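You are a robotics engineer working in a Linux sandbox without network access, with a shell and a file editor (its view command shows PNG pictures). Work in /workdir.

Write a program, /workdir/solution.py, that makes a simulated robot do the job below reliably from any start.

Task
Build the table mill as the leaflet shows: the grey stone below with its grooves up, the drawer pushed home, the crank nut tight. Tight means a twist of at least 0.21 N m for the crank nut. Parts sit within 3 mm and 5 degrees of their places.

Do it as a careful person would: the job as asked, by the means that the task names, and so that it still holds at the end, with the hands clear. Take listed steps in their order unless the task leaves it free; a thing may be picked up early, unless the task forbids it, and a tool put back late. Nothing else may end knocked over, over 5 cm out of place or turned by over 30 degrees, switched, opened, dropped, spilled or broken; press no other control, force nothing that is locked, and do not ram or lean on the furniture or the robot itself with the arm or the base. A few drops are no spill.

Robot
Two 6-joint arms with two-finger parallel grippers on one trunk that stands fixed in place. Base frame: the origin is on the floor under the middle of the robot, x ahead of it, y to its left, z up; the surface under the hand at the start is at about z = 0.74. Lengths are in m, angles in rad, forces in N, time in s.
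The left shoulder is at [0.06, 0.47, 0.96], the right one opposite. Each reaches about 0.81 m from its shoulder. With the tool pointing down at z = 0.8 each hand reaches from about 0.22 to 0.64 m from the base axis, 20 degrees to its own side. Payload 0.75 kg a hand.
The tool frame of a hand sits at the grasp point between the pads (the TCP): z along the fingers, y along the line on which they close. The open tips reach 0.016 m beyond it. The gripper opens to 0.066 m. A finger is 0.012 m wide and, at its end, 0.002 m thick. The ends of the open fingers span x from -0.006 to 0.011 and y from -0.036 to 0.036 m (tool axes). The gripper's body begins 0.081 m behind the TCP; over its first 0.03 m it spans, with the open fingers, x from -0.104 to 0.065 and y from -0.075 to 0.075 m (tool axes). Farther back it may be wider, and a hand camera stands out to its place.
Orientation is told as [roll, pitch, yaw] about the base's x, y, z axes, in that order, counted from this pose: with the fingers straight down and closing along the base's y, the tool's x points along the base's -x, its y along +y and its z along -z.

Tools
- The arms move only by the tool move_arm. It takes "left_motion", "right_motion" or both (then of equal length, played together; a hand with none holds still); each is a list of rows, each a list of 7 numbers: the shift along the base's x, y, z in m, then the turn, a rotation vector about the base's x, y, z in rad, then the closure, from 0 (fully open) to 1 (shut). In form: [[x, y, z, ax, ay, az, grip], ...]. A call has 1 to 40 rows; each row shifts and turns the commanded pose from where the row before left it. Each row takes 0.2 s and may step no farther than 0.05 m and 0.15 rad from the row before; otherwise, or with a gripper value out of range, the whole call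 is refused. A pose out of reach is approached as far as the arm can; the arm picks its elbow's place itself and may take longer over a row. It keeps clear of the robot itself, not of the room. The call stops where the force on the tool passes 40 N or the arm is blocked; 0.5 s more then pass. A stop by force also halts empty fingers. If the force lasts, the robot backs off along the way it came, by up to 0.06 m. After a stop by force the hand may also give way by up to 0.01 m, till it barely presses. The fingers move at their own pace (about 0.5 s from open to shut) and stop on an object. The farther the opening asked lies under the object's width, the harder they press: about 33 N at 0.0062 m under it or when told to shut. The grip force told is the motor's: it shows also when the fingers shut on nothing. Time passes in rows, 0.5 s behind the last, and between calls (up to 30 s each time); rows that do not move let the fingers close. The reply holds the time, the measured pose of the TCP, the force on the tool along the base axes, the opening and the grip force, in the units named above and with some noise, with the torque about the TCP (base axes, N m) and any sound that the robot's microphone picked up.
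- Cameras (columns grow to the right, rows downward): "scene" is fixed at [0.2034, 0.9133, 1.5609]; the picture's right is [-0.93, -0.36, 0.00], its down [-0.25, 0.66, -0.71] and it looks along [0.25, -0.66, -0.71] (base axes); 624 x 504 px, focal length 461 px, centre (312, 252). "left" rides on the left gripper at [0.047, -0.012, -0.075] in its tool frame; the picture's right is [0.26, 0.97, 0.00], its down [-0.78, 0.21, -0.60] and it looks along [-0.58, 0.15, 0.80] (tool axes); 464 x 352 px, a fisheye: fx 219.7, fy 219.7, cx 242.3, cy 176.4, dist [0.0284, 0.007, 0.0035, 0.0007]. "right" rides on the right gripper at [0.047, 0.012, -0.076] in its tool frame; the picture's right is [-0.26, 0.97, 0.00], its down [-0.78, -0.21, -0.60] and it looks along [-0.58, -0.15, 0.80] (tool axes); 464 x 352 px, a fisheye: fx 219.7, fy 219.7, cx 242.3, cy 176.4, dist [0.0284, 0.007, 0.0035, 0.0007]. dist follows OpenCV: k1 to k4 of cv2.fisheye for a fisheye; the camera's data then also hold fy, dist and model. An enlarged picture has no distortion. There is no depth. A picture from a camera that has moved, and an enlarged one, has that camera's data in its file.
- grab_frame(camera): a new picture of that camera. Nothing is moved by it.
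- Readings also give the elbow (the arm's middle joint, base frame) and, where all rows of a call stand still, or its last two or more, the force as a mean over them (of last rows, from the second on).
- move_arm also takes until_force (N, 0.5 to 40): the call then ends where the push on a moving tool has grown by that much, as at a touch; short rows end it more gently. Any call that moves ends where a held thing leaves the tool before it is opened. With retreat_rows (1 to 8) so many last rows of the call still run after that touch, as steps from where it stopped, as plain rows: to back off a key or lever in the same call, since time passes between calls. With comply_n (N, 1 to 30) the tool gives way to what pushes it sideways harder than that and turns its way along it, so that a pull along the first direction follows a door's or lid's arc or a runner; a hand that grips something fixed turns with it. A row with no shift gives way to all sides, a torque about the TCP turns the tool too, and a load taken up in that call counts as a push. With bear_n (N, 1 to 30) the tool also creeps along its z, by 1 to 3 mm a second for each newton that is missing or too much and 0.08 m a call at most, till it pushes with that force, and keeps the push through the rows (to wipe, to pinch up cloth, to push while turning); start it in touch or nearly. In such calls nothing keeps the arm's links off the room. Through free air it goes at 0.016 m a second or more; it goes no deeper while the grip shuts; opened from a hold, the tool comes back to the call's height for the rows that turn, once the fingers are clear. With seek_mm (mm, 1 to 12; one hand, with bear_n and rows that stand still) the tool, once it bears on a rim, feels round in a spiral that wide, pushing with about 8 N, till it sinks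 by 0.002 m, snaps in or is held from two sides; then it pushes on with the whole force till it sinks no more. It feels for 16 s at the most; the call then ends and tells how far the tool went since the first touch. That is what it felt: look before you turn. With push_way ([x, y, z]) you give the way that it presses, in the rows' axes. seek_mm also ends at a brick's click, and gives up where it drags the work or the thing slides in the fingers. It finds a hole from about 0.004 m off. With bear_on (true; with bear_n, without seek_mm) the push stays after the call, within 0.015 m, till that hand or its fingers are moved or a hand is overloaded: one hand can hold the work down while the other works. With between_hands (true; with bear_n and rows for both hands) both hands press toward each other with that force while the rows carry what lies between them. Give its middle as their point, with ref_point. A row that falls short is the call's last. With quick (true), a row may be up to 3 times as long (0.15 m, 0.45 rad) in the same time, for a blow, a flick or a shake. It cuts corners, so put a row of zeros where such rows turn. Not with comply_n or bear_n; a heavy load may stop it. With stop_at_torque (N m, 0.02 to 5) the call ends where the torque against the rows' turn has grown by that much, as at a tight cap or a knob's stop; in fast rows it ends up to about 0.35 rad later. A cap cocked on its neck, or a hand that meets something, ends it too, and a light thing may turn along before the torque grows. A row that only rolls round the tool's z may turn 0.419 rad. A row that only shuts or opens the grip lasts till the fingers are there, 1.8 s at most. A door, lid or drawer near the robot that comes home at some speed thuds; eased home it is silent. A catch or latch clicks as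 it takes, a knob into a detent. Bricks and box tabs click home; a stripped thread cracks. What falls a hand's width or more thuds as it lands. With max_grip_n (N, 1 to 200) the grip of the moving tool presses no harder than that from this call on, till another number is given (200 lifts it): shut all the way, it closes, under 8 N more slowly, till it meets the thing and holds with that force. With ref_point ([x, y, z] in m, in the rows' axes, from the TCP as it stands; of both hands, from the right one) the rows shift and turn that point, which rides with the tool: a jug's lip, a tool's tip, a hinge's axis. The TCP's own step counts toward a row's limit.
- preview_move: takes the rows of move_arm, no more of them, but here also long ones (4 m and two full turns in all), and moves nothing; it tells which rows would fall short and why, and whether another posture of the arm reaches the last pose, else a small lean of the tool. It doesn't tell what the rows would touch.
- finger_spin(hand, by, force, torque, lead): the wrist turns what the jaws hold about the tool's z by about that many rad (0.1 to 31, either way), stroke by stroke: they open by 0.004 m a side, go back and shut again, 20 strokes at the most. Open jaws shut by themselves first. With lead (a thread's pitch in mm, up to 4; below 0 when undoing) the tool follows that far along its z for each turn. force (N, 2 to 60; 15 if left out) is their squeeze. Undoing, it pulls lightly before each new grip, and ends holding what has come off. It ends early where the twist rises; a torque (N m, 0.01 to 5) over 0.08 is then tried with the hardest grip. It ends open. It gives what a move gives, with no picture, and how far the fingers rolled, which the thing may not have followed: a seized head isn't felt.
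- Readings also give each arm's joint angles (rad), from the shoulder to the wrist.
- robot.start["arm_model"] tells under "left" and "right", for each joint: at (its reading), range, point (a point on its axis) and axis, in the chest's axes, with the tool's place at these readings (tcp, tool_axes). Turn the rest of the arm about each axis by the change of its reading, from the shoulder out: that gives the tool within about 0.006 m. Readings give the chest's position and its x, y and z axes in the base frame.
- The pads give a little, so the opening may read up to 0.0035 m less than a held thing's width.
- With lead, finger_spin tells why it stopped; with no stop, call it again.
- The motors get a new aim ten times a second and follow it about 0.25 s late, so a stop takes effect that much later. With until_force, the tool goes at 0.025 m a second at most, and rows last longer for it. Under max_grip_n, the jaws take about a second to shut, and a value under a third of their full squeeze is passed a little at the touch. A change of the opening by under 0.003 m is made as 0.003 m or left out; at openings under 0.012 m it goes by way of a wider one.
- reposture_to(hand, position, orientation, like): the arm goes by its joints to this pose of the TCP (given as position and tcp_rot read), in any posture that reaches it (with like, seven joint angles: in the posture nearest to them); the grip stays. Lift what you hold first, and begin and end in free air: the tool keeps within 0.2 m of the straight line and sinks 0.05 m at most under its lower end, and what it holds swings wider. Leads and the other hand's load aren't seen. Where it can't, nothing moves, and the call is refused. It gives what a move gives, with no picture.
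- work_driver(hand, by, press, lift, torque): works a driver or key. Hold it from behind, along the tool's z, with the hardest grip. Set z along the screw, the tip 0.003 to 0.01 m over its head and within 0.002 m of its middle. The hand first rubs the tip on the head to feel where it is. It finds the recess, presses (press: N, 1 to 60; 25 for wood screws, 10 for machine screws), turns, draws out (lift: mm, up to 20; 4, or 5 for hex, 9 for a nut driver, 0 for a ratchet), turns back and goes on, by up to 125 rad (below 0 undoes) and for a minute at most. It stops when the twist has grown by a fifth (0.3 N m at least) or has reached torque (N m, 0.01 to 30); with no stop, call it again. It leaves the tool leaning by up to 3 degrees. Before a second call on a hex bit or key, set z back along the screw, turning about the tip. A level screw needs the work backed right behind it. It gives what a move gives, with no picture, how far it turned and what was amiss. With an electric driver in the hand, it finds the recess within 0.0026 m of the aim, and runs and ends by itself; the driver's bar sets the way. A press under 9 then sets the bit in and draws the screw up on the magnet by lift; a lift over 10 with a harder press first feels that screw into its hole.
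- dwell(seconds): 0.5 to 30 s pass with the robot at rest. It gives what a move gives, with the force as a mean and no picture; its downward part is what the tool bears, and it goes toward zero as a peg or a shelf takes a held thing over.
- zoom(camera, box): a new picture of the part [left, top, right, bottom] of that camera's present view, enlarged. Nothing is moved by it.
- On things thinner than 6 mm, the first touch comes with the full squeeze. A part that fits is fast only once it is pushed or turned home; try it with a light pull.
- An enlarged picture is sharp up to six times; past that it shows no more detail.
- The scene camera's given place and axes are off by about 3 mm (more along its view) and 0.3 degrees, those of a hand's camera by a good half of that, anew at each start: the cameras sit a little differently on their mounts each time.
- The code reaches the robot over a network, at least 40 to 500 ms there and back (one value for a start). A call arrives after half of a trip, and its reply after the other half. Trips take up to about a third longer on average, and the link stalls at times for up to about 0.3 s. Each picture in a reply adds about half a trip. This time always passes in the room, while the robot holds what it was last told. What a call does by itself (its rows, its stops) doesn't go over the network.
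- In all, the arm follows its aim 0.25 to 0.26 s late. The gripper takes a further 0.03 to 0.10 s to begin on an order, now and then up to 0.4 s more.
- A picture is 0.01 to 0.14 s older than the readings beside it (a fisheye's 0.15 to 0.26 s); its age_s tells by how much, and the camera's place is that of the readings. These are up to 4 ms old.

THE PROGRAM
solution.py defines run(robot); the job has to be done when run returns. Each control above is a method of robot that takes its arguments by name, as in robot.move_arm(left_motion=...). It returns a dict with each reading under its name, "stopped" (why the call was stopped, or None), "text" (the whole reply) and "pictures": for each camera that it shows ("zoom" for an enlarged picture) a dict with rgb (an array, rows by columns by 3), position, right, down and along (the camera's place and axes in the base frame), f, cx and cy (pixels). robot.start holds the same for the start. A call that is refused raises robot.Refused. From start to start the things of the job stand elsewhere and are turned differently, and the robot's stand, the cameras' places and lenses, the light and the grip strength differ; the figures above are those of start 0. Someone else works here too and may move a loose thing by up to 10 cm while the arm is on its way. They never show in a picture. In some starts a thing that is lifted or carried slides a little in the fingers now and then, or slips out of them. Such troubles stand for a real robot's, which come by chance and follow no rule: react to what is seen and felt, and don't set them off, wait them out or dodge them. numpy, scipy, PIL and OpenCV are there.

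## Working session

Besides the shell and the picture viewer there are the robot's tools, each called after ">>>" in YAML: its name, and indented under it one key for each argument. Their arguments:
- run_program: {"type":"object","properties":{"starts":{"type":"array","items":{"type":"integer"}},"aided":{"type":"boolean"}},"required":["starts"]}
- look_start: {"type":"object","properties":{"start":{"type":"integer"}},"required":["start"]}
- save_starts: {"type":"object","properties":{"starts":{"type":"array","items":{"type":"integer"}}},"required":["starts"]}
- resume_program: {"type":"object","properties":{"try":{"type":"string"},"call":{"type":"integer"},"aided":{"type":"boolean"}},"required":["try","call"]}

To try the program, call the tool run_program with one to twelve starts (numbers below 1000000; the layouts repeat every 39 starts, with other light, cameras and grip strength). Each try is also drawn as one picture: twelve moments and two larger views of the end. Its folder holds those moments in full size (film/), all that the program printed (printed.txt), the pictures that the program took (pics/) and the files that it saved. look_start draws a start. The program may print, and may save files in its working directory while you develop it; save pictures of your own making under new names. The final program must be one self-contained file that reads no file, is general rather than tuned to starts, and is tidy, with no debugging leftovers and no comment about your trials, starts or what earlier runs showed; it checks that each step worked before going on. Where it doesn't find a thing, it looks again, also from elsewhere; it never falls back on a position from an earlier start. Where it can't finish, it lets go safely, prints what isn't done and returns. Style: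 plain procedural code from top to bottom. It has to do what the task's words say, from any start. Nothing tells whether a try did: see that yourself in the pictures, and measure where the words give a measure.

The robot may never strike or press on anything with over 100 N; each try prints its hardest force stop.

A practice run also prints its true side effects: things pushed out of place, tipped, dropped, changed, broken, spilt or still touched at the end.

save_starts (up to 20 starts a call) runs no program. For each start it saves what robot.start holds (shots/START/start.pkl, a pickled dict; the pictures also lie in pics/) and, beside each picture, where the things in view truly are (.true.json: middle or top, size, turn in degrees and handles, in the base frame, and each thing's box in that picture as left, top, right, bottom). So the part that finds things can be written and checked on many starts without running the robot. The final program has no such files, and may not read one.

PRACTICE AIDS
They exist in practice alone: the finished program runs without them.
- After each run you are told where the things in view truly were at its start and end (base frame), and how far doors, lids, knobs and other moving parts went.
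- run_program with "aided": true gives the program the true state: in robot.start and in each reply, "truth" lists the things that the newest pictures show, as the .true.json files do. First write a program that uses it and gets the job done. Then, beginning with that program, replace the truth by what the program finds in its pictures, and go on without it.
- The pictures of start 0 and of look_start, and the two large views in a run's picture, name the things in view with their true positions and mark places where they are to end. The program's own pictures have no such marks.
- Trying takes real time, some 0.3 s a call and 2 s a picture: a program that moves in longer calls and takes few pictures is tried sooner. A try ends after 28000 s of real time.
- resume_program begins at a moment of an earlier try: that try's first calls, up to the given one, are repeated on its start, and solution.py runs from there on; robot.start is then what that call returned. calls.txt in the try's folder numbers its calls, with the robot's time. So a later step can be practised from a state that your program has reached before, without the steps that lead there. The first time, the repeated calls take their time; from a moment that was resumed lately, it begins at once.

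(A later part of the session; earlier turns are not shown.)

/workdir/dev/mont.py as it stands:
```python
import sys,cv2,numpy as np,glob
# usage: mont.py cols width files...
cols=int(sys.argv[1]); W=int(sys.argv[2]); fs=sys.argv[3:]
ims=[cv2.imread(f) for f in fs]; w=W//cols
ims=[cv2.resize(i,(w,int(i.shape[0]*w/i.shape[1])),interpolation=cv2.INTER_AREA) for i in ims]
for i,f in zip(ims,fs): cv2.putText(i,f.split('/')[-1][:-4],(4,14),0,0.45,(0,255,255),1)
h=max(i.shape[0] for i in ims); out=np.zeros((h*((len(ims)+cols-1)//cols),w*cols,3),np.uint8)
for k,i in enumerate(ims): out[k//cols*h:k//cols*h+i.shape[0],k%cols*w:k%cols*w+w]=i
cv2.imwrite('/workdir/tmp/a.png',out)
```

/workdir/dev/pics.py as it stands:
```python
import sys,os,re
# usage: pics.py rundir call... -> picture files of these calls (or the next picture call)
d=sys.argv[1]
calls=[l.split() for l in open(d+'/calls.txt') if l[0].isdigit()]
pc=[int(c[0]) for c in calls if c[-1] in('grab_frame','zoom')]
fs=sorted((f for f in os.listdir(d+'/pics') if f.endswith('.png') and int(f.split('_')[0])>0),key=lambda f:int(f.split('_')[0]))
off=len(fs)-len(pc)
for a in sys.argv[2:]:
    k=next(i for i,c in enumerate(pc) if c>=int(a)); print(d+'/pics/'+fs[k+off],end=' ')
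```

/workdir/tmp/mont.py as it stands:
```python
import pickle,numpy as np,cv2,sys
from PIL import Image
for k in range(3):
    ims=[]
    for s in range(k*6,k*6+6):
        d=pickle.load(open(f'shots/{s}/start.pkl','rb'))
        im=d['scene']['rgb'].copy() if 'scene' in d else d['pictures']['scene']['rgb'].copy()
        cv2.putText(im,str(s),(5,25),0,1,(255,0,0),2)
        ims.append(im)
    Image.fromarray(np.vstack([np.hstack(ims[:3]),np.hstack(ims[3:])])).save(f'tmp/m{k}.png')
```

```bash
cd /workdir && f=runs/037_start31/log.txt; grep -n "OFF hopper\|> mount\|PRINT" $f | cut -c1-110 | sed -n 1,40p; python3 dev/pics.py runs/037_start31 1440 1441 1442 1452 1453 1454
```

```text
43:[33 89 34] > mount drawer
59:[48 115 36] PRINT Trying anew: the drawer has moved.
80:[59 123 39] > mount drawer
145:[141 236 56] > mount bed
273:[295 450 109] > mount spindle
289:[309 472 113] PRINT Trying anew: the spindle is not where it should be.
333:[336 553 150] > mount spindle
349:[350 578 153] PRINT Trying anew: the spindle is not where it should be.
371:[364 605 158] > mount spindle
424:[432 692 173] > mount rynd
487:[501 765 181] > mount runner
539:[558 831 187] > mount case
591:[621 906 197] > mount damsel
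682:[727 1043 240] > mount leg1
750:[806 1138 247] > mount leg2
819:[886 1231 258] PRINT Trying anew: the leg is not where it should be.
834:[899 1259 267] > mount leg2
907:[984 1360 287] > mount leg3
919:[993 1381 294] PRINT Trying anew: the leg has moved.
932:[1007 1397 296] > mount leg3
1040:[1129 1541 317] > mount leg4
1093:[1188 1620 332] > mount frame
1169:[1272 1742 348] > mount hopper
1216:[1326 1828 358]   OFF hopper [-2.8 -0.2 49.1 -31 -1.5] yaw -0.2 left
1222:[1333 1834 358]   OFF hopper [0.3 0.3 25.6 -2.7 14.2] yaw -0.7 left
1230:[1340 1839 361]   OFF hopper [0.3 1.7 1.3 -9.8 12.7] yaw -0.3 left
1235:[1345 1845 363]   OFF hopper [-0.9 -0.2 1.1 -9.3 11.3] yaw -0.3 left
1243:[1355 1857 364]   OFF hopper [-1.1 -0.2 0.4 -3.1 -0.2] yaw -0.2 free
1245:[1356 1857 364] > mount crank
1299:[1417 1948 381] > mount lid
1335:[1466 2017 388] PRINT Trying anew: the left arm stopped in row 3 (left hand): the force on the tool passe
1344:[1481 2025 391] > mount lid
1378:[1531 2086 396] PRINT Trying anew: the left arm stopped in row 3 (left hand): the force on the tool passe
1387:[1546 2094 397] > mount lid
1421:[1599 2154 401] PRINT Trying anew: the left arm stopped in row 3 (left hand): the force on the tool passe
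1430:[1614 2162 403] > mount lid
1520:[1741 2325 420] PRINT Trying anew: the left arm stopped in row 4 (left hand): the force on the tool passe
1529:[1755 2334 421] > mount lid
1548:[1777 2362 423] PRINT Trying anew: the left arm stopped in row 2 (left hand): the force on the tool passe
1557:[1791 2370 424] > mount lid
runs/037_start31/pics/1503_left.png runs/037_start31/pics/1504_zoom.png runs/037_start31/pics/1505_zoom.png runs/037_start31/pics/1515_left.png runs/037_start31/pics/1516_zoom.png runs/037_start31/pics/1517_zoom.png 
```

```bash
cd /workdir && p=runs/037_start31/pics; python3 dev/mont.py 3 500 $p/1503_left.png $p/1504_zoom.png $p/1505_zoom.png $p/1515_left.png $p/1516_zoom.png $p/1517_zoom.png
```

```text
(no output)
```

View /workdir/tmp/a.png

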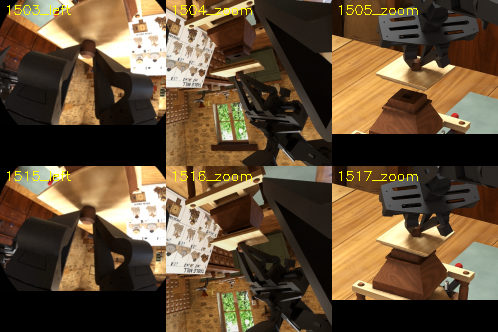

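```bash
cd /workdir && sed -n 1228,1262p runs/037_start31/log.txt | cut -c1-150; python3 dev/mont.py 4 1600 $(python3 dev/pics.py runs/037_start31 1345 1355 1356 1357 1358 1400 1401 1408 1416 1417| tr ' ' '\n' | grep png | head -12)
```

```text
[1339 1839 358]   calibrate right True score 0.59/700 [0.1 -0.2 -0.5 2 -0.5 0.3] r [-0.1 -0.6 -0.2 1.6 -2 1.1]
[1340 1839 361]   measure hopper True score 0.64 l:0.62/300 r:0.60/300 s:0.69/300 moved [0.5 0.1 0.3 -1.4 -6.9 0.4]
[1340 1839 361]   OFF hopper [0.3 1.7 1.3 -9.8 12.7] yaw -0.3 left
[1342 1845 361]   settle (2) left [0.3 0.1 0 6.6 8.2 1.9]
[1343 1845 361]   calibrate left True score 0.60/197 [-0.3 -0.2 0 0.7 -0.9 -0.4] r [-1.3 -0.8 -0.4 3.1 -4.2 -2]
[1344 1845 361]   calibrate right True score 0.62/700 [-0.1 -0.1 -0.2 -0.1 -0.1 -0.1] r [-0.2 -0.7 -0.4 1.4 -1.9 0.9]
[1345 1845 363]   measure hopper True score 0.64 l:0.66/300 r:0.59/300 s:0.67/300 moved [0 0 -0.2 -0.6 2.2 -0.6]
[1345 1845 363]   OFF hopper [-0.9 -0.2 1.1 -9.3 11.3] yaw -0.3 left
[1347 1850 363]   relax (2) left [-0.2 0.1 -0.3]
[1348 1852 363]   set_opening (1) left 14.4 -> 14.4
[1350 1854 363]   slide (2) left left -0.1 [-0.1 -0.4 -0.1 -13.5 -13.8 -14.2] [1.8 0.3 -3.9]
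[1352 1857 363]   slide (2) left left 0.0 [-0.2 0.5 0 -13.2 -13.2 -17.5] [0.6 -0.2 -4.1]
[1353 1857 363]   calibrate left True score 0.61/128 [-0.5 -0.3 -0.2 0.8 -2.2 -0.6] r [-1.1 -0.7 -0.4 2.4 -4.4 -1.6]
[1354 1857 364]   calibrate right True score 0.62/700 [0 -0.1 0.1 0.2 -0.2 0.1] r [-0.1 -0.7 -0.2 1.4 -1.8 0.9]
[1355 1857 364]   measure hopper True score 0.67 l:0.63/300 r:0.60/300 s:0.78/300 moved [0.2 0.1 0.4 7 3.4 0.6]
[1355 1857 364]   OFF hopper [-1.1 -0.2 0.4 -3.1 -0.2] yaw -0.2 free
[1356 1857 364]  check_base 0.65/700 [0.1 0 -0.1]
[1356 1857 364] > mount crank
[1358 1857 364]  all_in_place (2) True
[1358 1857 365]  plan_fetching (0) crank 7.8 left tilt 37 camz -0.61 w 15.6 at [51.5 -2.5 37.9]
[1358 1857 365]  > take crank 0.045
[1360 1871 366]   travel (2) left [-1.3 1 -4.4 -11.9 -19.9 10.2]
[1361 1871 366]   calibrate left False score 0.61/22 [0 0 0 0 0 0] r [0 0 0 0 0 0]
[1362 1871 368]   measure crank True score 0.49 l:0.48/269 s:0.50/290 moved [0.1 -0.4 -0.1 -1.6 0.3 1]
[1363 1874 368]   settle (1) left [-0.5 -2.3 0.6 -4.4 -8.6 2.2]
[1365 1877 368]   slide (2) left left 0.6 [-0.1 -0.5 -0.5 10.3 7.2 -8.1] [-0.7 1.5 3.4]
[1366 1877 368]   calibrate left False score 0.69/21 [0 0 0 0 0 0] r [0 0 0 0 0 0]
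[1366 1877 368]   measure crank True score 0.63 l:0.63/300 moved [-0.1 -0.5 0.6 -6.9 2.4 7]
[1366 1877 368]   settle (0) left [0.4 0.9 -2.4 2 12.6 -0.1]
[1369 1882 368]   slide (3) left left -0.7 [-0.5 -1 0.7 -2.6 2.4 1.5] [-5 4.5 2.9]
[1369 1882 368]   settle (0) left [-0.5 -1 0.7 -2.6 2.4 1.5]
[1370 1883 368]   set_opening (1) left 0.0 -> 15.0
[1374 1889 368]   slide (4) left left 0.7 [0.3 -0.5 0.7 -8.4 -10.4 1.7] [5.4 -4.2 -5.6]
[1375 1889 368]   calibrate left False score 0.69/19 [0 0 0 0 0 0] r [0 0 0 0 0 0]
[1376 1889 370]   measure crank True score 0.53 l:0.60/300 s:0.41/164 moved [0.5 -0.3 -0.3 1.2 14.4 16.1]
```

View /workdir/tmp/a.png

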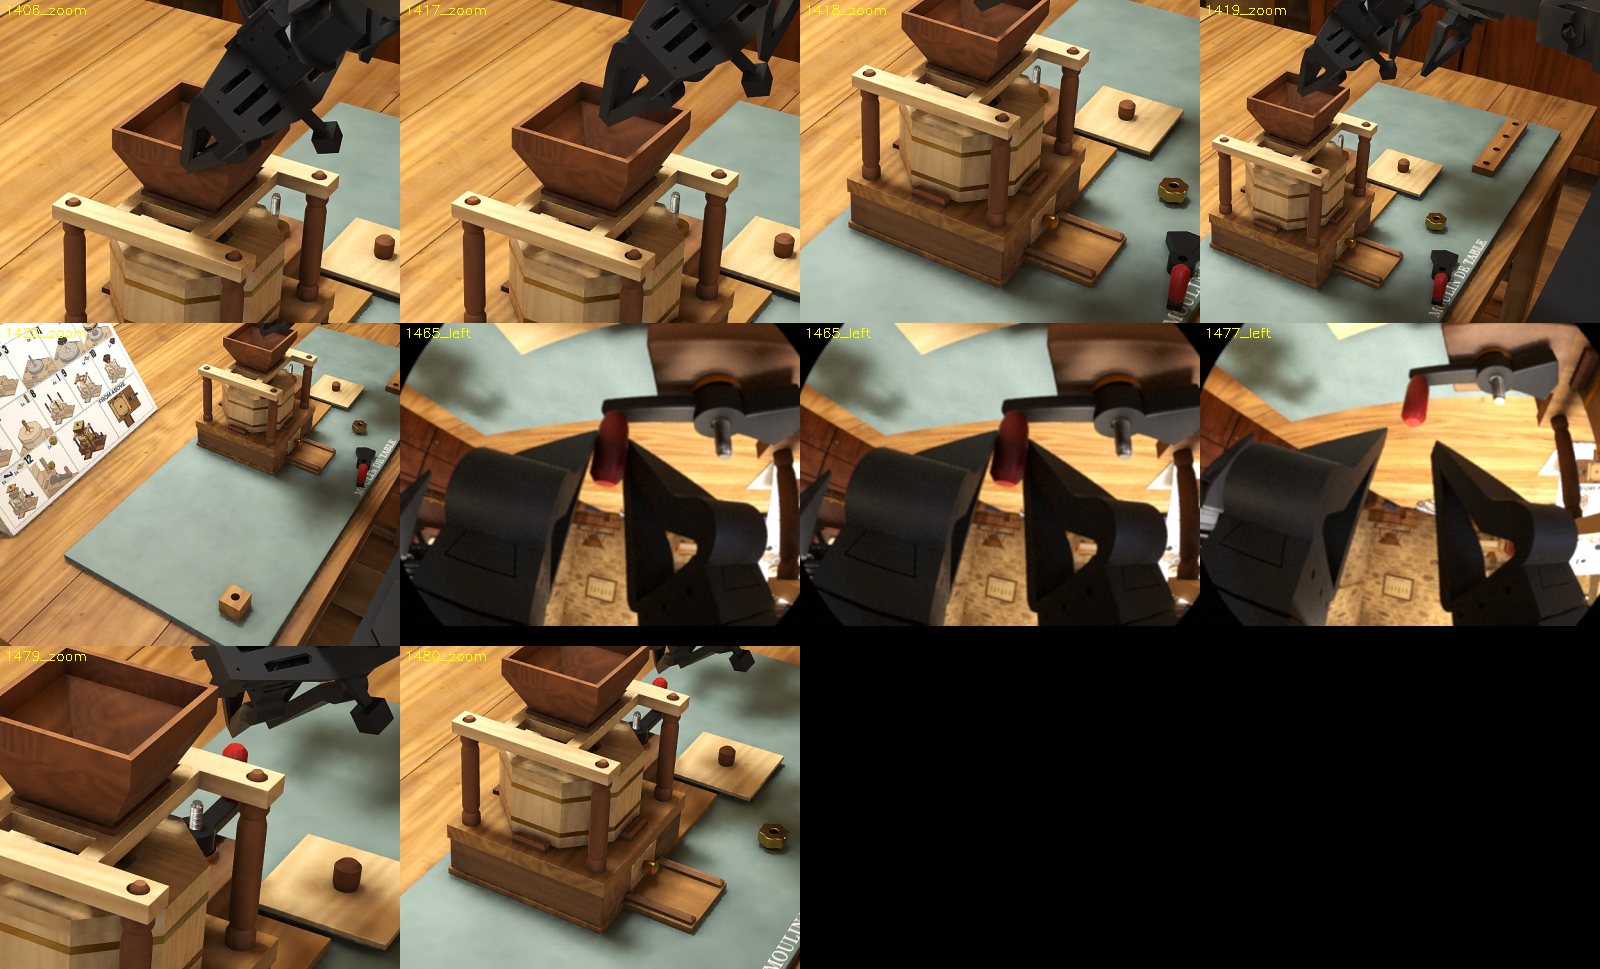

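```bash
cd /workdir && p=runs/037_start31/pics; ls $p | grep png | awk -F_ '$1>=1481 && $1<=1502' | tr '\n' ' '; python3 dev/mont.py 4 1400 $(ls $p/14[89]*.png $p/150[0-2]*.png | tail -n +2 | head -12); grep -n "" runs/037_start31/joints.txt | grep -B12 -A3 -m1 "left lid" | awk '{print $1,$2,$3,$4,$5,$6,$7,$8,"F",$21,$22,$23}'
```

```text
1481_zoom.png 1482_zoom.png 1484_left.png 1485_zoom.png 1488_left.png 1499_left.png 1500_zoom.png 853:left None -0.8702 0.9698 0.7957 0.2641 0.8023 -0.5203 F -2.7 4.1 -2.9
854:left None -0.8786 0.97 0.7669 0.2627 0.8423 -0.5195 F -0.7 1.4 -5.4
855:left None -0.8811 0.9558 0.7979 0.2684 0.8188 -0.5284 F 12.6 -15.1 -2.0
856:left None -0.8807 0.9039 0.8415 0.268 0.8227 -0.5276 F 11.5 -13.3 -2.0
857:left None -0.8884 0.8635 0.8701 0.2691 0.8356 -0.5307 F 9.6 -11.7 -2.1
858:left None -0.9712 0.8543 1.15 0.1918 0.5144 -0.3819 F 1.9 -4.6 -3.1
859:left None -0.9688 0.8921 1.1178 0.1932 0.5003 -0.3813 F -6.4 9.4 2.0
860:left None -0.9633 0.9261 1.1017 0.1905 0.4815 -0.3745 F -6.5 9.6 2.0
861:left None -0.964 0.9496 1.0775 0.1974 0.4836 -0.3787 F -6.1 9.8 2.7
862:left None -0.9637 0.9748 1.0555 0.1998 0.4785 -0.3808 F -6.6 9.9 3.9
863:left None -0.9596 0.9773 1.0532 0.1936 0.473 -0.3742 F -4.6 5.3 3.5
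864:left None -0.9587 0.9785 1.0511 0.1851 0.466 -0.367 F -3.6 4.15 2.79
865:left lid -0.9585 0.9775 1.0199 0.1684 0.5298 -0.3483 F -0.8 1.1 -4.2
866:left lid -0.9576 0.9561 1.0212 0.1616 0.5367 -0.3401 F 7.7 -13.5 -6.7
867:left lid -0.9567 0.9358 1.0231 0.1606 0.561 -0.3365 F 8.0 -8.4 -4.6
868:left lid -0.9574 0.9159 1.0237 0.1626 0.5779 -0.3402 F 8.3 -11.3 -5.2
```

View /workdir/tmp/a.png

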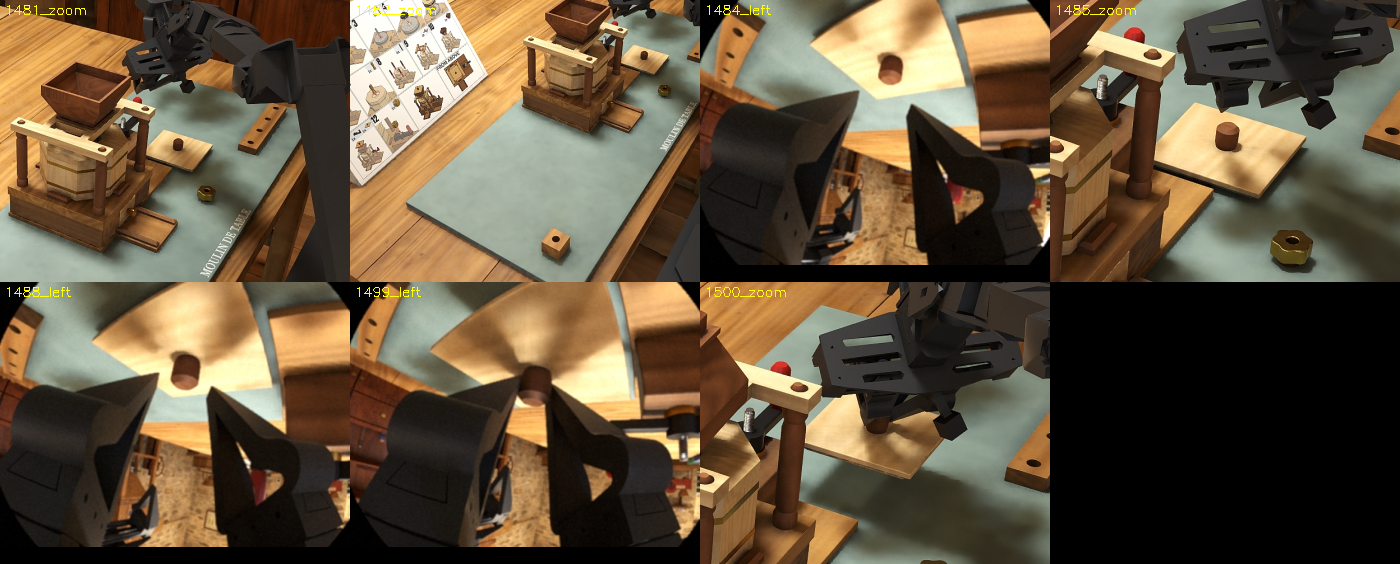

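```bash
cd /workdir && ls && wc -l src/*.py && cat src/10_geom.py src/20_models.py
```

```text
build.sh
dev
pics
runs
shots
solution.py
src
start0
tmp
   177 src/10_geom.py
   131 src/20_models.py
   211 src/30_vision.py
   252 src/40_arm.py
   176 src/50_look.py
   220 src/55_find.py
   438 src/60_plan.py
   252 src/70_act.py
   153 src/75_finish.py
   236 src/80_job.py
  2246 total
from contextlib import suppress

import cv2
import numpy as np
from scipy.spatial import ConvexHull, cKDTree
from scipy.spatial.transform import Rotation

MM = 0.001
DEG = np.pi / 180
UP = np.array([0.0, 0.0, 1.0])


# ---------------------------------------------------------------- poses (4 x 4 matrices)

def rot(vector):
    return cv2.Rodrigues(np.asarray(vector, float))[0]


def rotvec(R):
    return Rotation.from_matrix(R).as_rotvec()


def rot_x(a):
    return rot([a, 0, 0])


def rot_y(a):
    return rot([0, a, 0])


def rot_z(a):
    return rot([0, 0, a])


def pose(p=(0, 0, 0), R=np.eye(3)):
    T = np.eye(4)
    T[:3, :3] = R
    T[:3, 3] = p
    return T


def inv(T):
    return pose(-T[:3, :3].T @ T[:3, 3], T[:3, :3].T)


def apply(T, points):
    return np.asarray(points) @ T[:3, :3].T + T[:3, 3]


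def shifted(T, shift):
    T = T.copy()
    T[..., :3, 3] += shift
    return T


def twist(d, centre):
    """The motion that shifts by d[:3] and turns by d[3:] about centre."""
    R = rot(d[3:])
    return pose(centre + d[:3] - R @ centre, R)


def difference(A, B):
    """Shift and turn that take pose B to pose A."""
    return np.r_[A[:3, 3] - B[:3, 3], rotvec(A[:3, :3] @ B[:3, :3].T)]


def norm(v):
    return np.linalg.norm(v, axis=-1)


def unit(v):
    return v / np.maximum(norm(v), 1e-12)[..., None]


def wrap(a, period=2 * np.pi):
    return (a + period / 2) % period - period / 2


def heading(v):
    return np.arctan2(v[1], v[0])


def lean(T):
    return np.arccos(np.clip(T[2, 2], -1, 1))


def turn_between(a, b):
    """The shortest turn that takes direction a to direction b."""
    axis = np.cross(a, b)
    return rot(unit(axis) * np.arctan2(norm(axis), a @ b))


# ---------------------------------------------------------------- solids (given in mm)

def skin(rings, paint, closed=False):
    """A solid from rings of points, each anticlockwise seen from above, listed from the bottom up."""
    rings = np.array(rings, float)
    m, n = rings.shape[:2]
    paints = [paint] * m if isinstance(paint, str) else paint
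    i = np.arange(n)
    faces, colours = [], []
    for k in range(m if closed else m - 1):
        a, b = k * n + i, k * n + (i + 1) % n
        c, d = (k + 1) % m * n + (i + 1) % n, (k + 1) % m * n + i
        faces += [np.c_[a, b, c], np.c_[a, c, d]]
        colours += [paints[k]] * 2 * n
    points = rings.reshape(-1, 3)
    if not closed:
        points = np.r_[points, [rings[0].mean(0), rings[-1].mean(0)]]
        top = (m - 1) * n
        faces += [np.c_[(i + 1) % n, i, i * 0 + m * n], np.c_[top + i, top + (i + 1) % n, i * 0 + m * n + 1]]
        colours += [paints[0]] * n + [paints[-1]] * n
    return points, np.concatenate(faces), colours


def lathe(profile, paint, n=24, at=(0, 0), hollow=False):
    """A turned solid from (radius, z) pairs; with few sides the radius is that of the flats."""
    a = (np.arange(n) + 0.5) * 2 * np.pi / n
    k = 1 / np.cos(np.pi / n) ** (1 if n <= 8 else 0.67)
    return skin([np.c_[at[0] + k * r * np.cos(a), at[1] + k * r * np.sin(a), a * 0 + z] for r, z in profile],
                paint, hollow)


def prism(outline, z0, z1, paint):
    return skin([[(x, y, z) for x, y in outline] for z in (z0, z1)], paint)


def rectangle(x0, x1, y0, y1, z, inset=0):
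    return [(x0 + inset, y0 + inset, z), (x1 - inset, y0 + inset, z), (x1 - inset, y1 - inset, z),
            (x0 + inset, y1 - inset, z)]


def box(x0, x1, y0, y1, z0, z1, paint, bevel=0):
    rings = [rectangle(x0, x1, y0, y1, z0), rectangle(x0, x1, y0, y1, z1 - bevel)]
    return skin(rings + ([rectangle(x0, x1, y0, y1, z1, bevel)] if bevel else []), paint)


def hole(x, y, z, r):
    """A hole is drawn as a dark spot."""
    return lathe([(r, z - 0.5), (r, z + 0.02)], 'dark', 16, (x, y))


def placed(solid, R=np.eye(3), shift=(0, 0, 0)):
    faces = solid[1] if np.linalg.det(R) > 0 else solid[1][:, ::-1]
    return solid[0] @ R.T + shift, faces, solid[2]


def mesh(*solids, grain=4):
    """Joins solids and lists their edges with the faces on both sides. grain: how finely it is felt over."""
    first = np.cumsum([0] + [len(s[0]) for s in solids])
    V = np.concatenate([s[0] for s in solids]) * MM
    F = np.concatenate([s[1] + k for s, k in zip(solids, first)])
    paint = np.concatenate([s[2] for s in solids])
    area = np.cross(V[F[:, 1]] - V[F[:, 0]], V[F[:, 2]] - V[F[:, 0]]) / 2
    N = unit(area)
    ends = np.sort(F[:, [0, 1, 1, 2, 2, 0]].reshape(-1, 2), axis=1)
    order = np.lexsort(ends.T)
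    sides = (order // 3).reshape(-1, 2)
    bend = (N[sides[:, 0]] * N[sides[:, 1]]).sum(1)
    drawn = (bend < np.cos(24 * DEG)) | (paint[sides[:, 0]] != paint[sides[:, 1]])
    keep = drawn | (bend < 0.9999)
    centre = (V.min(0) + V.max(0)) / 2
    return dict(V=V, F=F, N=N, area=norm(area), paint=paint, E=ends[order[::2]][keep], sides=sides[keep],
                drawn=drawn[keep], centre=centre, half=V.max(0) - centre, radius=norm(V - centre).max(),
                mass_centre=np.average(V[F].mean(1), 0, norm(area)), grain=grain * MM)


def dots(m, spacing):
    """Points spread evenly over a mesh."""
    if spacing not in m:
        rng = np.random.default_rng(0)
        faces = rng.choice(len(m['F']), int(4 * m['area'].sum() / spacing ** 2), p=m['area'] / m['area'].sum())
        inner = (m['V'][m['F'][faces]] * rng.dirichlet([1, 1, 1], len(faces))[..., None]).sum(1)
        rims = [np.linspace(a, b, int(norm(b - a) / spacing) + 2) for a, b in m['V'][m['E'][m['drawn']]]]
        points = np.concatenate(rims + [inner])
        m[spacing] = points[np.unique(np.round(points / spacing) @ [1, 1e3, 1e6], return_index=True)[1]]
    return m[spacing]


# ---------------------------------------------------------------- the kit

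TABLE_TOP = 0.740
MAT_TOP = 0.752
QUARTERS = [rot_z(k * np.pi / 2) for k in range(4)]
HALF_TURN = QUARTERS[2]
LEG_HOLES = [(68, -68), (68, 68), (-68, 68), (-68, -68)]
STUD = (0, -140)


def nut_solid():
    a = np.arange(36) * np.pi / 18
    lobes = 13.9 + 1.15 * np.cos(6 * a)
    rings = [(8.8, 0), (8.8, 6.7), (lobes, 6.7), (lobes, 17.8), (4.6, 17.8), (4.6, 0)]
    return skin([np.c_[r * np.cos(a), r * np.sin(a), a * 0 + z] for r, z in rings], 'brass', True)


def frame_solids():
    half = [box(-80, 80, 57, 79, 0, 12, 'maple'), box(26, 38, -57, 57, 0, 12, 'maple'),
            box(-26, 26, 26, 38, 0, 12, 'maple'), hole(68, 68, 12, 6), hole(-68, 68, 12, 6)]
    return half + [placed(s, HALF_TURN) for s in half]


KNOB = placed(lathe([(3.5, 25), (6, 37), (5, 39.2)], 'brass', 16), rot_y(-np.pi / 2), (0, 0, 16.5))
MESH = dict(
    base=mesh(box(-85, 85, -85, 85, 44, 60, 'oak'), box(-85, 85, -174.5, 85, 0, 8, 'oak'),
              box(-83, 83, 27.7, 83, 8, 44, 'oak'), box(-83, 83, -83, -27.7, 8, 44, 'oak'),
              box(-31.7, 31.7, -171.3, -85, 8, 60, 'oak'), box(-155, -85, -40, 40, 0, 8, 'oak'),
              box(-154, -85, 27.5, 37, 8, 15.3, 'walnut', 3), box(-154, -85, -37, -27.5, 8, 15.3, 'walnut', 3),
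              *[hole(x, y, 60, 5.5) for x, y in LEG_HOLES],
              *[placed(box(64, 76, -18, 18, 60, 68, 'walnut', 3), R) for R in QUARTERS],
              lathe([(13.5, 60), (13.5, 65), (11.4, 68), (7, 68), (5.3, 66), (5.3, 60)], 'brass', hollow=True),
              lathe([(14, 60), (14, 66)], 'brass', at=STUD), lathe([(4, 66), (4, 97), (2.8, 98)], 'steel', 16, STUD)),
    mat=mesh(box(-245, 105, -515, 425, -12, 0, 'mat')),
    rack=mesh(box(-17, 17, -92, 92, 0, 14, 'walnut')),
    block=mesh(box(-17, 17, -17, 17, 0, 24.6, 'oak')),
    drawer=mesh(skin([rectangle(-25.2, 38.8, -26, 26, z, inset) for z, inset in ((0, 0), (32, 0), (32, 4), (3, 4))],
                     'maple'), KNOB),
    knob=mesh(KNOB),
    bed=mesh(lathe([(50, 0), (50, 9), (50, 17.4), (50, 24), (14.2, 24), (14.2, 0)],
                   ['grey', 'iron'] + ['grey'] * 4, 40, hollow=True)),
    spindle=mesh(lathe([(3.5, 0), (5, 2), (5, 62), (3.5, 64)], 'steel', 16)),
    rynd=mesh(lathe([(24, 0), (24, 2), (16, 2), (16, 11), (13.5, 14), (5.5, 14), (5.5, 0)], 'iron', hollow=True)),
    runner=mesh(lathe([(50, 0), (50, 11.2), (50, 21.6), (50, 30), (16.5, 30), (16.5, 0)],
                      ['cream', 'iron'] + ['cream'] * 4, 40, hollow=True)),
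    case=mesh(lathe([(63, 0), (63, 74), (26, 74), (26, 64), (56, 64), (56, 0)], 'maple', 8, hollow=True),
              *[lathe([(63.8, z), (63.8, z + 5.5), (62, z + 5.5), (62, z)], 'brass', 8, hollow=True)
                for z in (14.5, 52.5)]),
    damsel=mesh(lathe([(9.4, 0), (9.4, 12), (6.8, 16), (6.8, 28.4), (8.9, 30), (8.9, 53), (7, 55)], 'brass', 16)),
    leg=mesh(lathe([(3, 0), (5, 3), (5, 15), (8.9, 15), (8.9, 24), (8.3, 26), (8.3, 104), (8.9, 106),
                    (8.9, 115), (5, 115), (5, 127), (3, 130)], 'walnut', 16)),
    frame=mesh(*frame_solids()),
    hopper=mesh(lathe([(22, 0), (22, 14), (32, 14), (32, 18), (29, 18), (48, 56), (48, 72), (44, 72), (44, 56),
                       (20, 14), (20, 0)], 'walnut', 4, hollow=True)),
    lid=mesh(box(-49, 49, -49, 49, 7.5, 11.6, 'maple'), box(-40, 40, -40, 40, 0, 7.5, 'maple'),
             lathe([(8.9, 11.6), (8.9, 28), (6, 31)], 'walnut', 16)),
    crank=mesh(lathe([(13, 0), (13, 14), (4.6, 14), (4.6, 0)], 'iron', hollow=True),
               box(10, 59, -6.6, 6.6, 0.5, 8, 'iron'),
               prism([(-10, 7.5), (-37.6, 18.4), (-43.6, 0), (-37.6, -18.4), (-10, -7.5)], 0.5, 13.7, 'iron'),
               lathe([(7.8, 8), (7.8, 43), (5.3, 46)], 'red', 16, (53, 0))),
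    nut=mesh(nut_solid()))

# The leaflet's order. For each part: its seat on the base (mm), and the heights over the seat (mm) at which it is
# free of everything and at which its fit begins. The drawer's seat is on its runners, the nut's on top of its thread.
STEPS = dict(drawer=((-127, 0, 8), 8, 8), bed=((0, 0, 60), 8, 8), spindle=((0, 0, 44), 40, 24),
             rynd=((0, 0, 84), 24, 24), runner=((0, 0, 86), 22, 12), case=((0, 0, 60), 64, 8),
             damsel=((0, 0, 98), 36, 10),
             **{f'leg{k + 1}': ((x, y, 45), 15, 15) for k, (x, y) in enumerate(LEG_HOLES)},
             frame=((0, 0, 160), 15, 15), hopper=((0, 0, 158), 17, 14), crank=((*STUD, 66), 32, 32),
             lid=((0, 0, 223), 8, 8), nut=((*STUD, 87.5), 10.5, 10.5))
DRAWER_HOME = (-58, 0, 8)
NUT_HOME = (*STUD, 80)

# What a part is slipped onto where that has some play: the things, and the height of their tips (mm).
BEARERS = dict(rynd=(['spindle'], 64), runner=(['rynd'], 14), damsel=(['spindle'], 64),
               frame=(['leg1', 'leg2', 'leg3', 'leg4'], 130))

# For each kind of part: how far out its fit reaches (mm), and how far askew it may go in and be let go (rad).
FITS = dict(drawer=(30, 0.04), bed=(14, 0.04), spindle=(5, 0.025), rynd=(6, 0.04), runner=(16, 0.04), case=(60, 0.04),
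            damsel=(9, 0.025), leg=(9, 0.018), frame=(96, 0.016), hopper=(22, 0.04), crank=(5, 0.03), lid=(40, 0.04),
            nut=(5, 0.04))
SLIM = ('spindle', 'damsel', 'leg')

# In how many turns about its upright axis a part looks the same; ROUND stands for any.
ROUND = 24
FOLD = dict(drawer=1, bed=ROUND, spindle=ROUND, rynd=ROUND, runner=ROUND, case=8, damsel=ROUND, leg=ROUND, frame=2,
            hopper=4, lid=4, crank=1, nut=6)

# Where the fingers may pinch a part: the middle, the heading of the closing line in degrees (None: upright), the
# width, how far the tips reach past the middle, and a cost for the less firm holds.
PINCHES = dict(
    drawer=[((x, 0, 25), 90, 52, 6, 0.1) for x in (-14, 7, 28)]
    + [((x, y, 26), 90, 4, 6, 0.3) for x in (-5, 18) for y in (-24, 24)]
    + [((x, 0, 28), 0, 4, 5, 0.5) for x in (-23.2, 36.8)],
    bed=[((0, 32, 22), 90, 39, 11, 0)],
    spindle=[((0, 0, z), 90, 10, depth, cost) for z, depth, cost in ((54, 7, 0), (44, 7, 0.2), (50, 2, 1))],
    rynd=[((0, 0, 10), 90, 32, 4.5, 0)],
    runner=[((0, 33, 28), 90, 36, 9, 0)],
    case=[((0, 44.5, 71), 90, 38, 8.5, 0)],
    damsel=[((0, 0, z), 90, 18, depth, cost) for z, depth, cost in ((47, 7, 0), (38, 7, 0.3), (7, 7, 0.5), (46, 4, 0.6))],
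    leg=[((0, 0, z), 90, 17, 9, 0) for z in (35, 50, 65, 80, 95)] + [((0, 0, z), 90, 17, 4, 0.8) for z in (55, 75)],
    frame=[((x, 68, 7), 90, 22, 5, abs(x) / 100) for x in (-52, 0, 52)]
    + [((32, y, 7), 0, 12, 5, abs(y) / 150) for y in (-44, 0, 44)] + [((0, 32, 7), 90, 12, 5, 0)],
    hopper=[((x, 46, 65), 90, 4, 6, abs(x) / 50) for x in (-20, 0, 20)] + [((0, 0, 6), 90, 44, 6, 0.3)],
    lid=[((0, 0, 22), a, 18, 6, 0) for a in range(0, 90, 15)],
    crank=[((0, 0, 9), a, 26, 6, 0) for a in (60, 75, 90, 105, 120)] + [((-33, 0, 8), 90, 33, 5, 1.5)]
    + [((24, 0, 5), 90, 13, 3, 1.0)] + [((53, 0, 30), a, 16, 8, 1 + 2 * np.sin(a * DEG)) for a in range(0, 180, 15)],
    nut=[((0, 0, 13), 90, 26, 5, 0)])


# ---------------------------------------------------------------- the robot's shape

def finger_meshes(side):
    """A finger's end, whose edges are known exactly, and the rest of it."""
    flip = np.diag([1, side, 1])
    joint = rectangle(-17.6, 16.8, 4.4, 21.8, -28)
    end = mesh(placed(skin([joint, rectangle(-1.6, 8.5, -0.1, 1, 16)], 'hand'), flip), grain=2)
    lengthwise = (end['V'][end['E']][:, :, 2] > -20 * MM).any(1)
    end.update({key: end[key][lengthwise] for key in ('E', 'sides', 'drawn')})
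    rest = [rectangle(-22, 22, 6, 27, -85), rectangle(-28, 29, 6, 27, -56), rectangle(-24, 29, 5, 27, -43), joint]
    return end, mesh(placed(skin(rest, 'hand'), flip), grain=6)


FINGER = {side: finger_meshes(side) for side in (1, -1)}
PALM = mesh(box(-24, 22, -76, 76, -112, -81, 'hand'), box(-28, 28, -25, 25, -215, -112, 'hand'),
            box(-105, -24, -23, 23, -122, -81, 'hand'), grain=10)
CAMERA_MOUNT = mesh(box(22, 65, -24, 24, -88, -70, 'hand'), grain=7)
LINK = mesh(lathe([(34, -25), (34, 300)], 'hand', 8), grain=20)
PEDESTAL = mesh(lathe([(105, -220), (105, -60), (60, -60), (60, 40)], 'hand', 8), grain=20)
```

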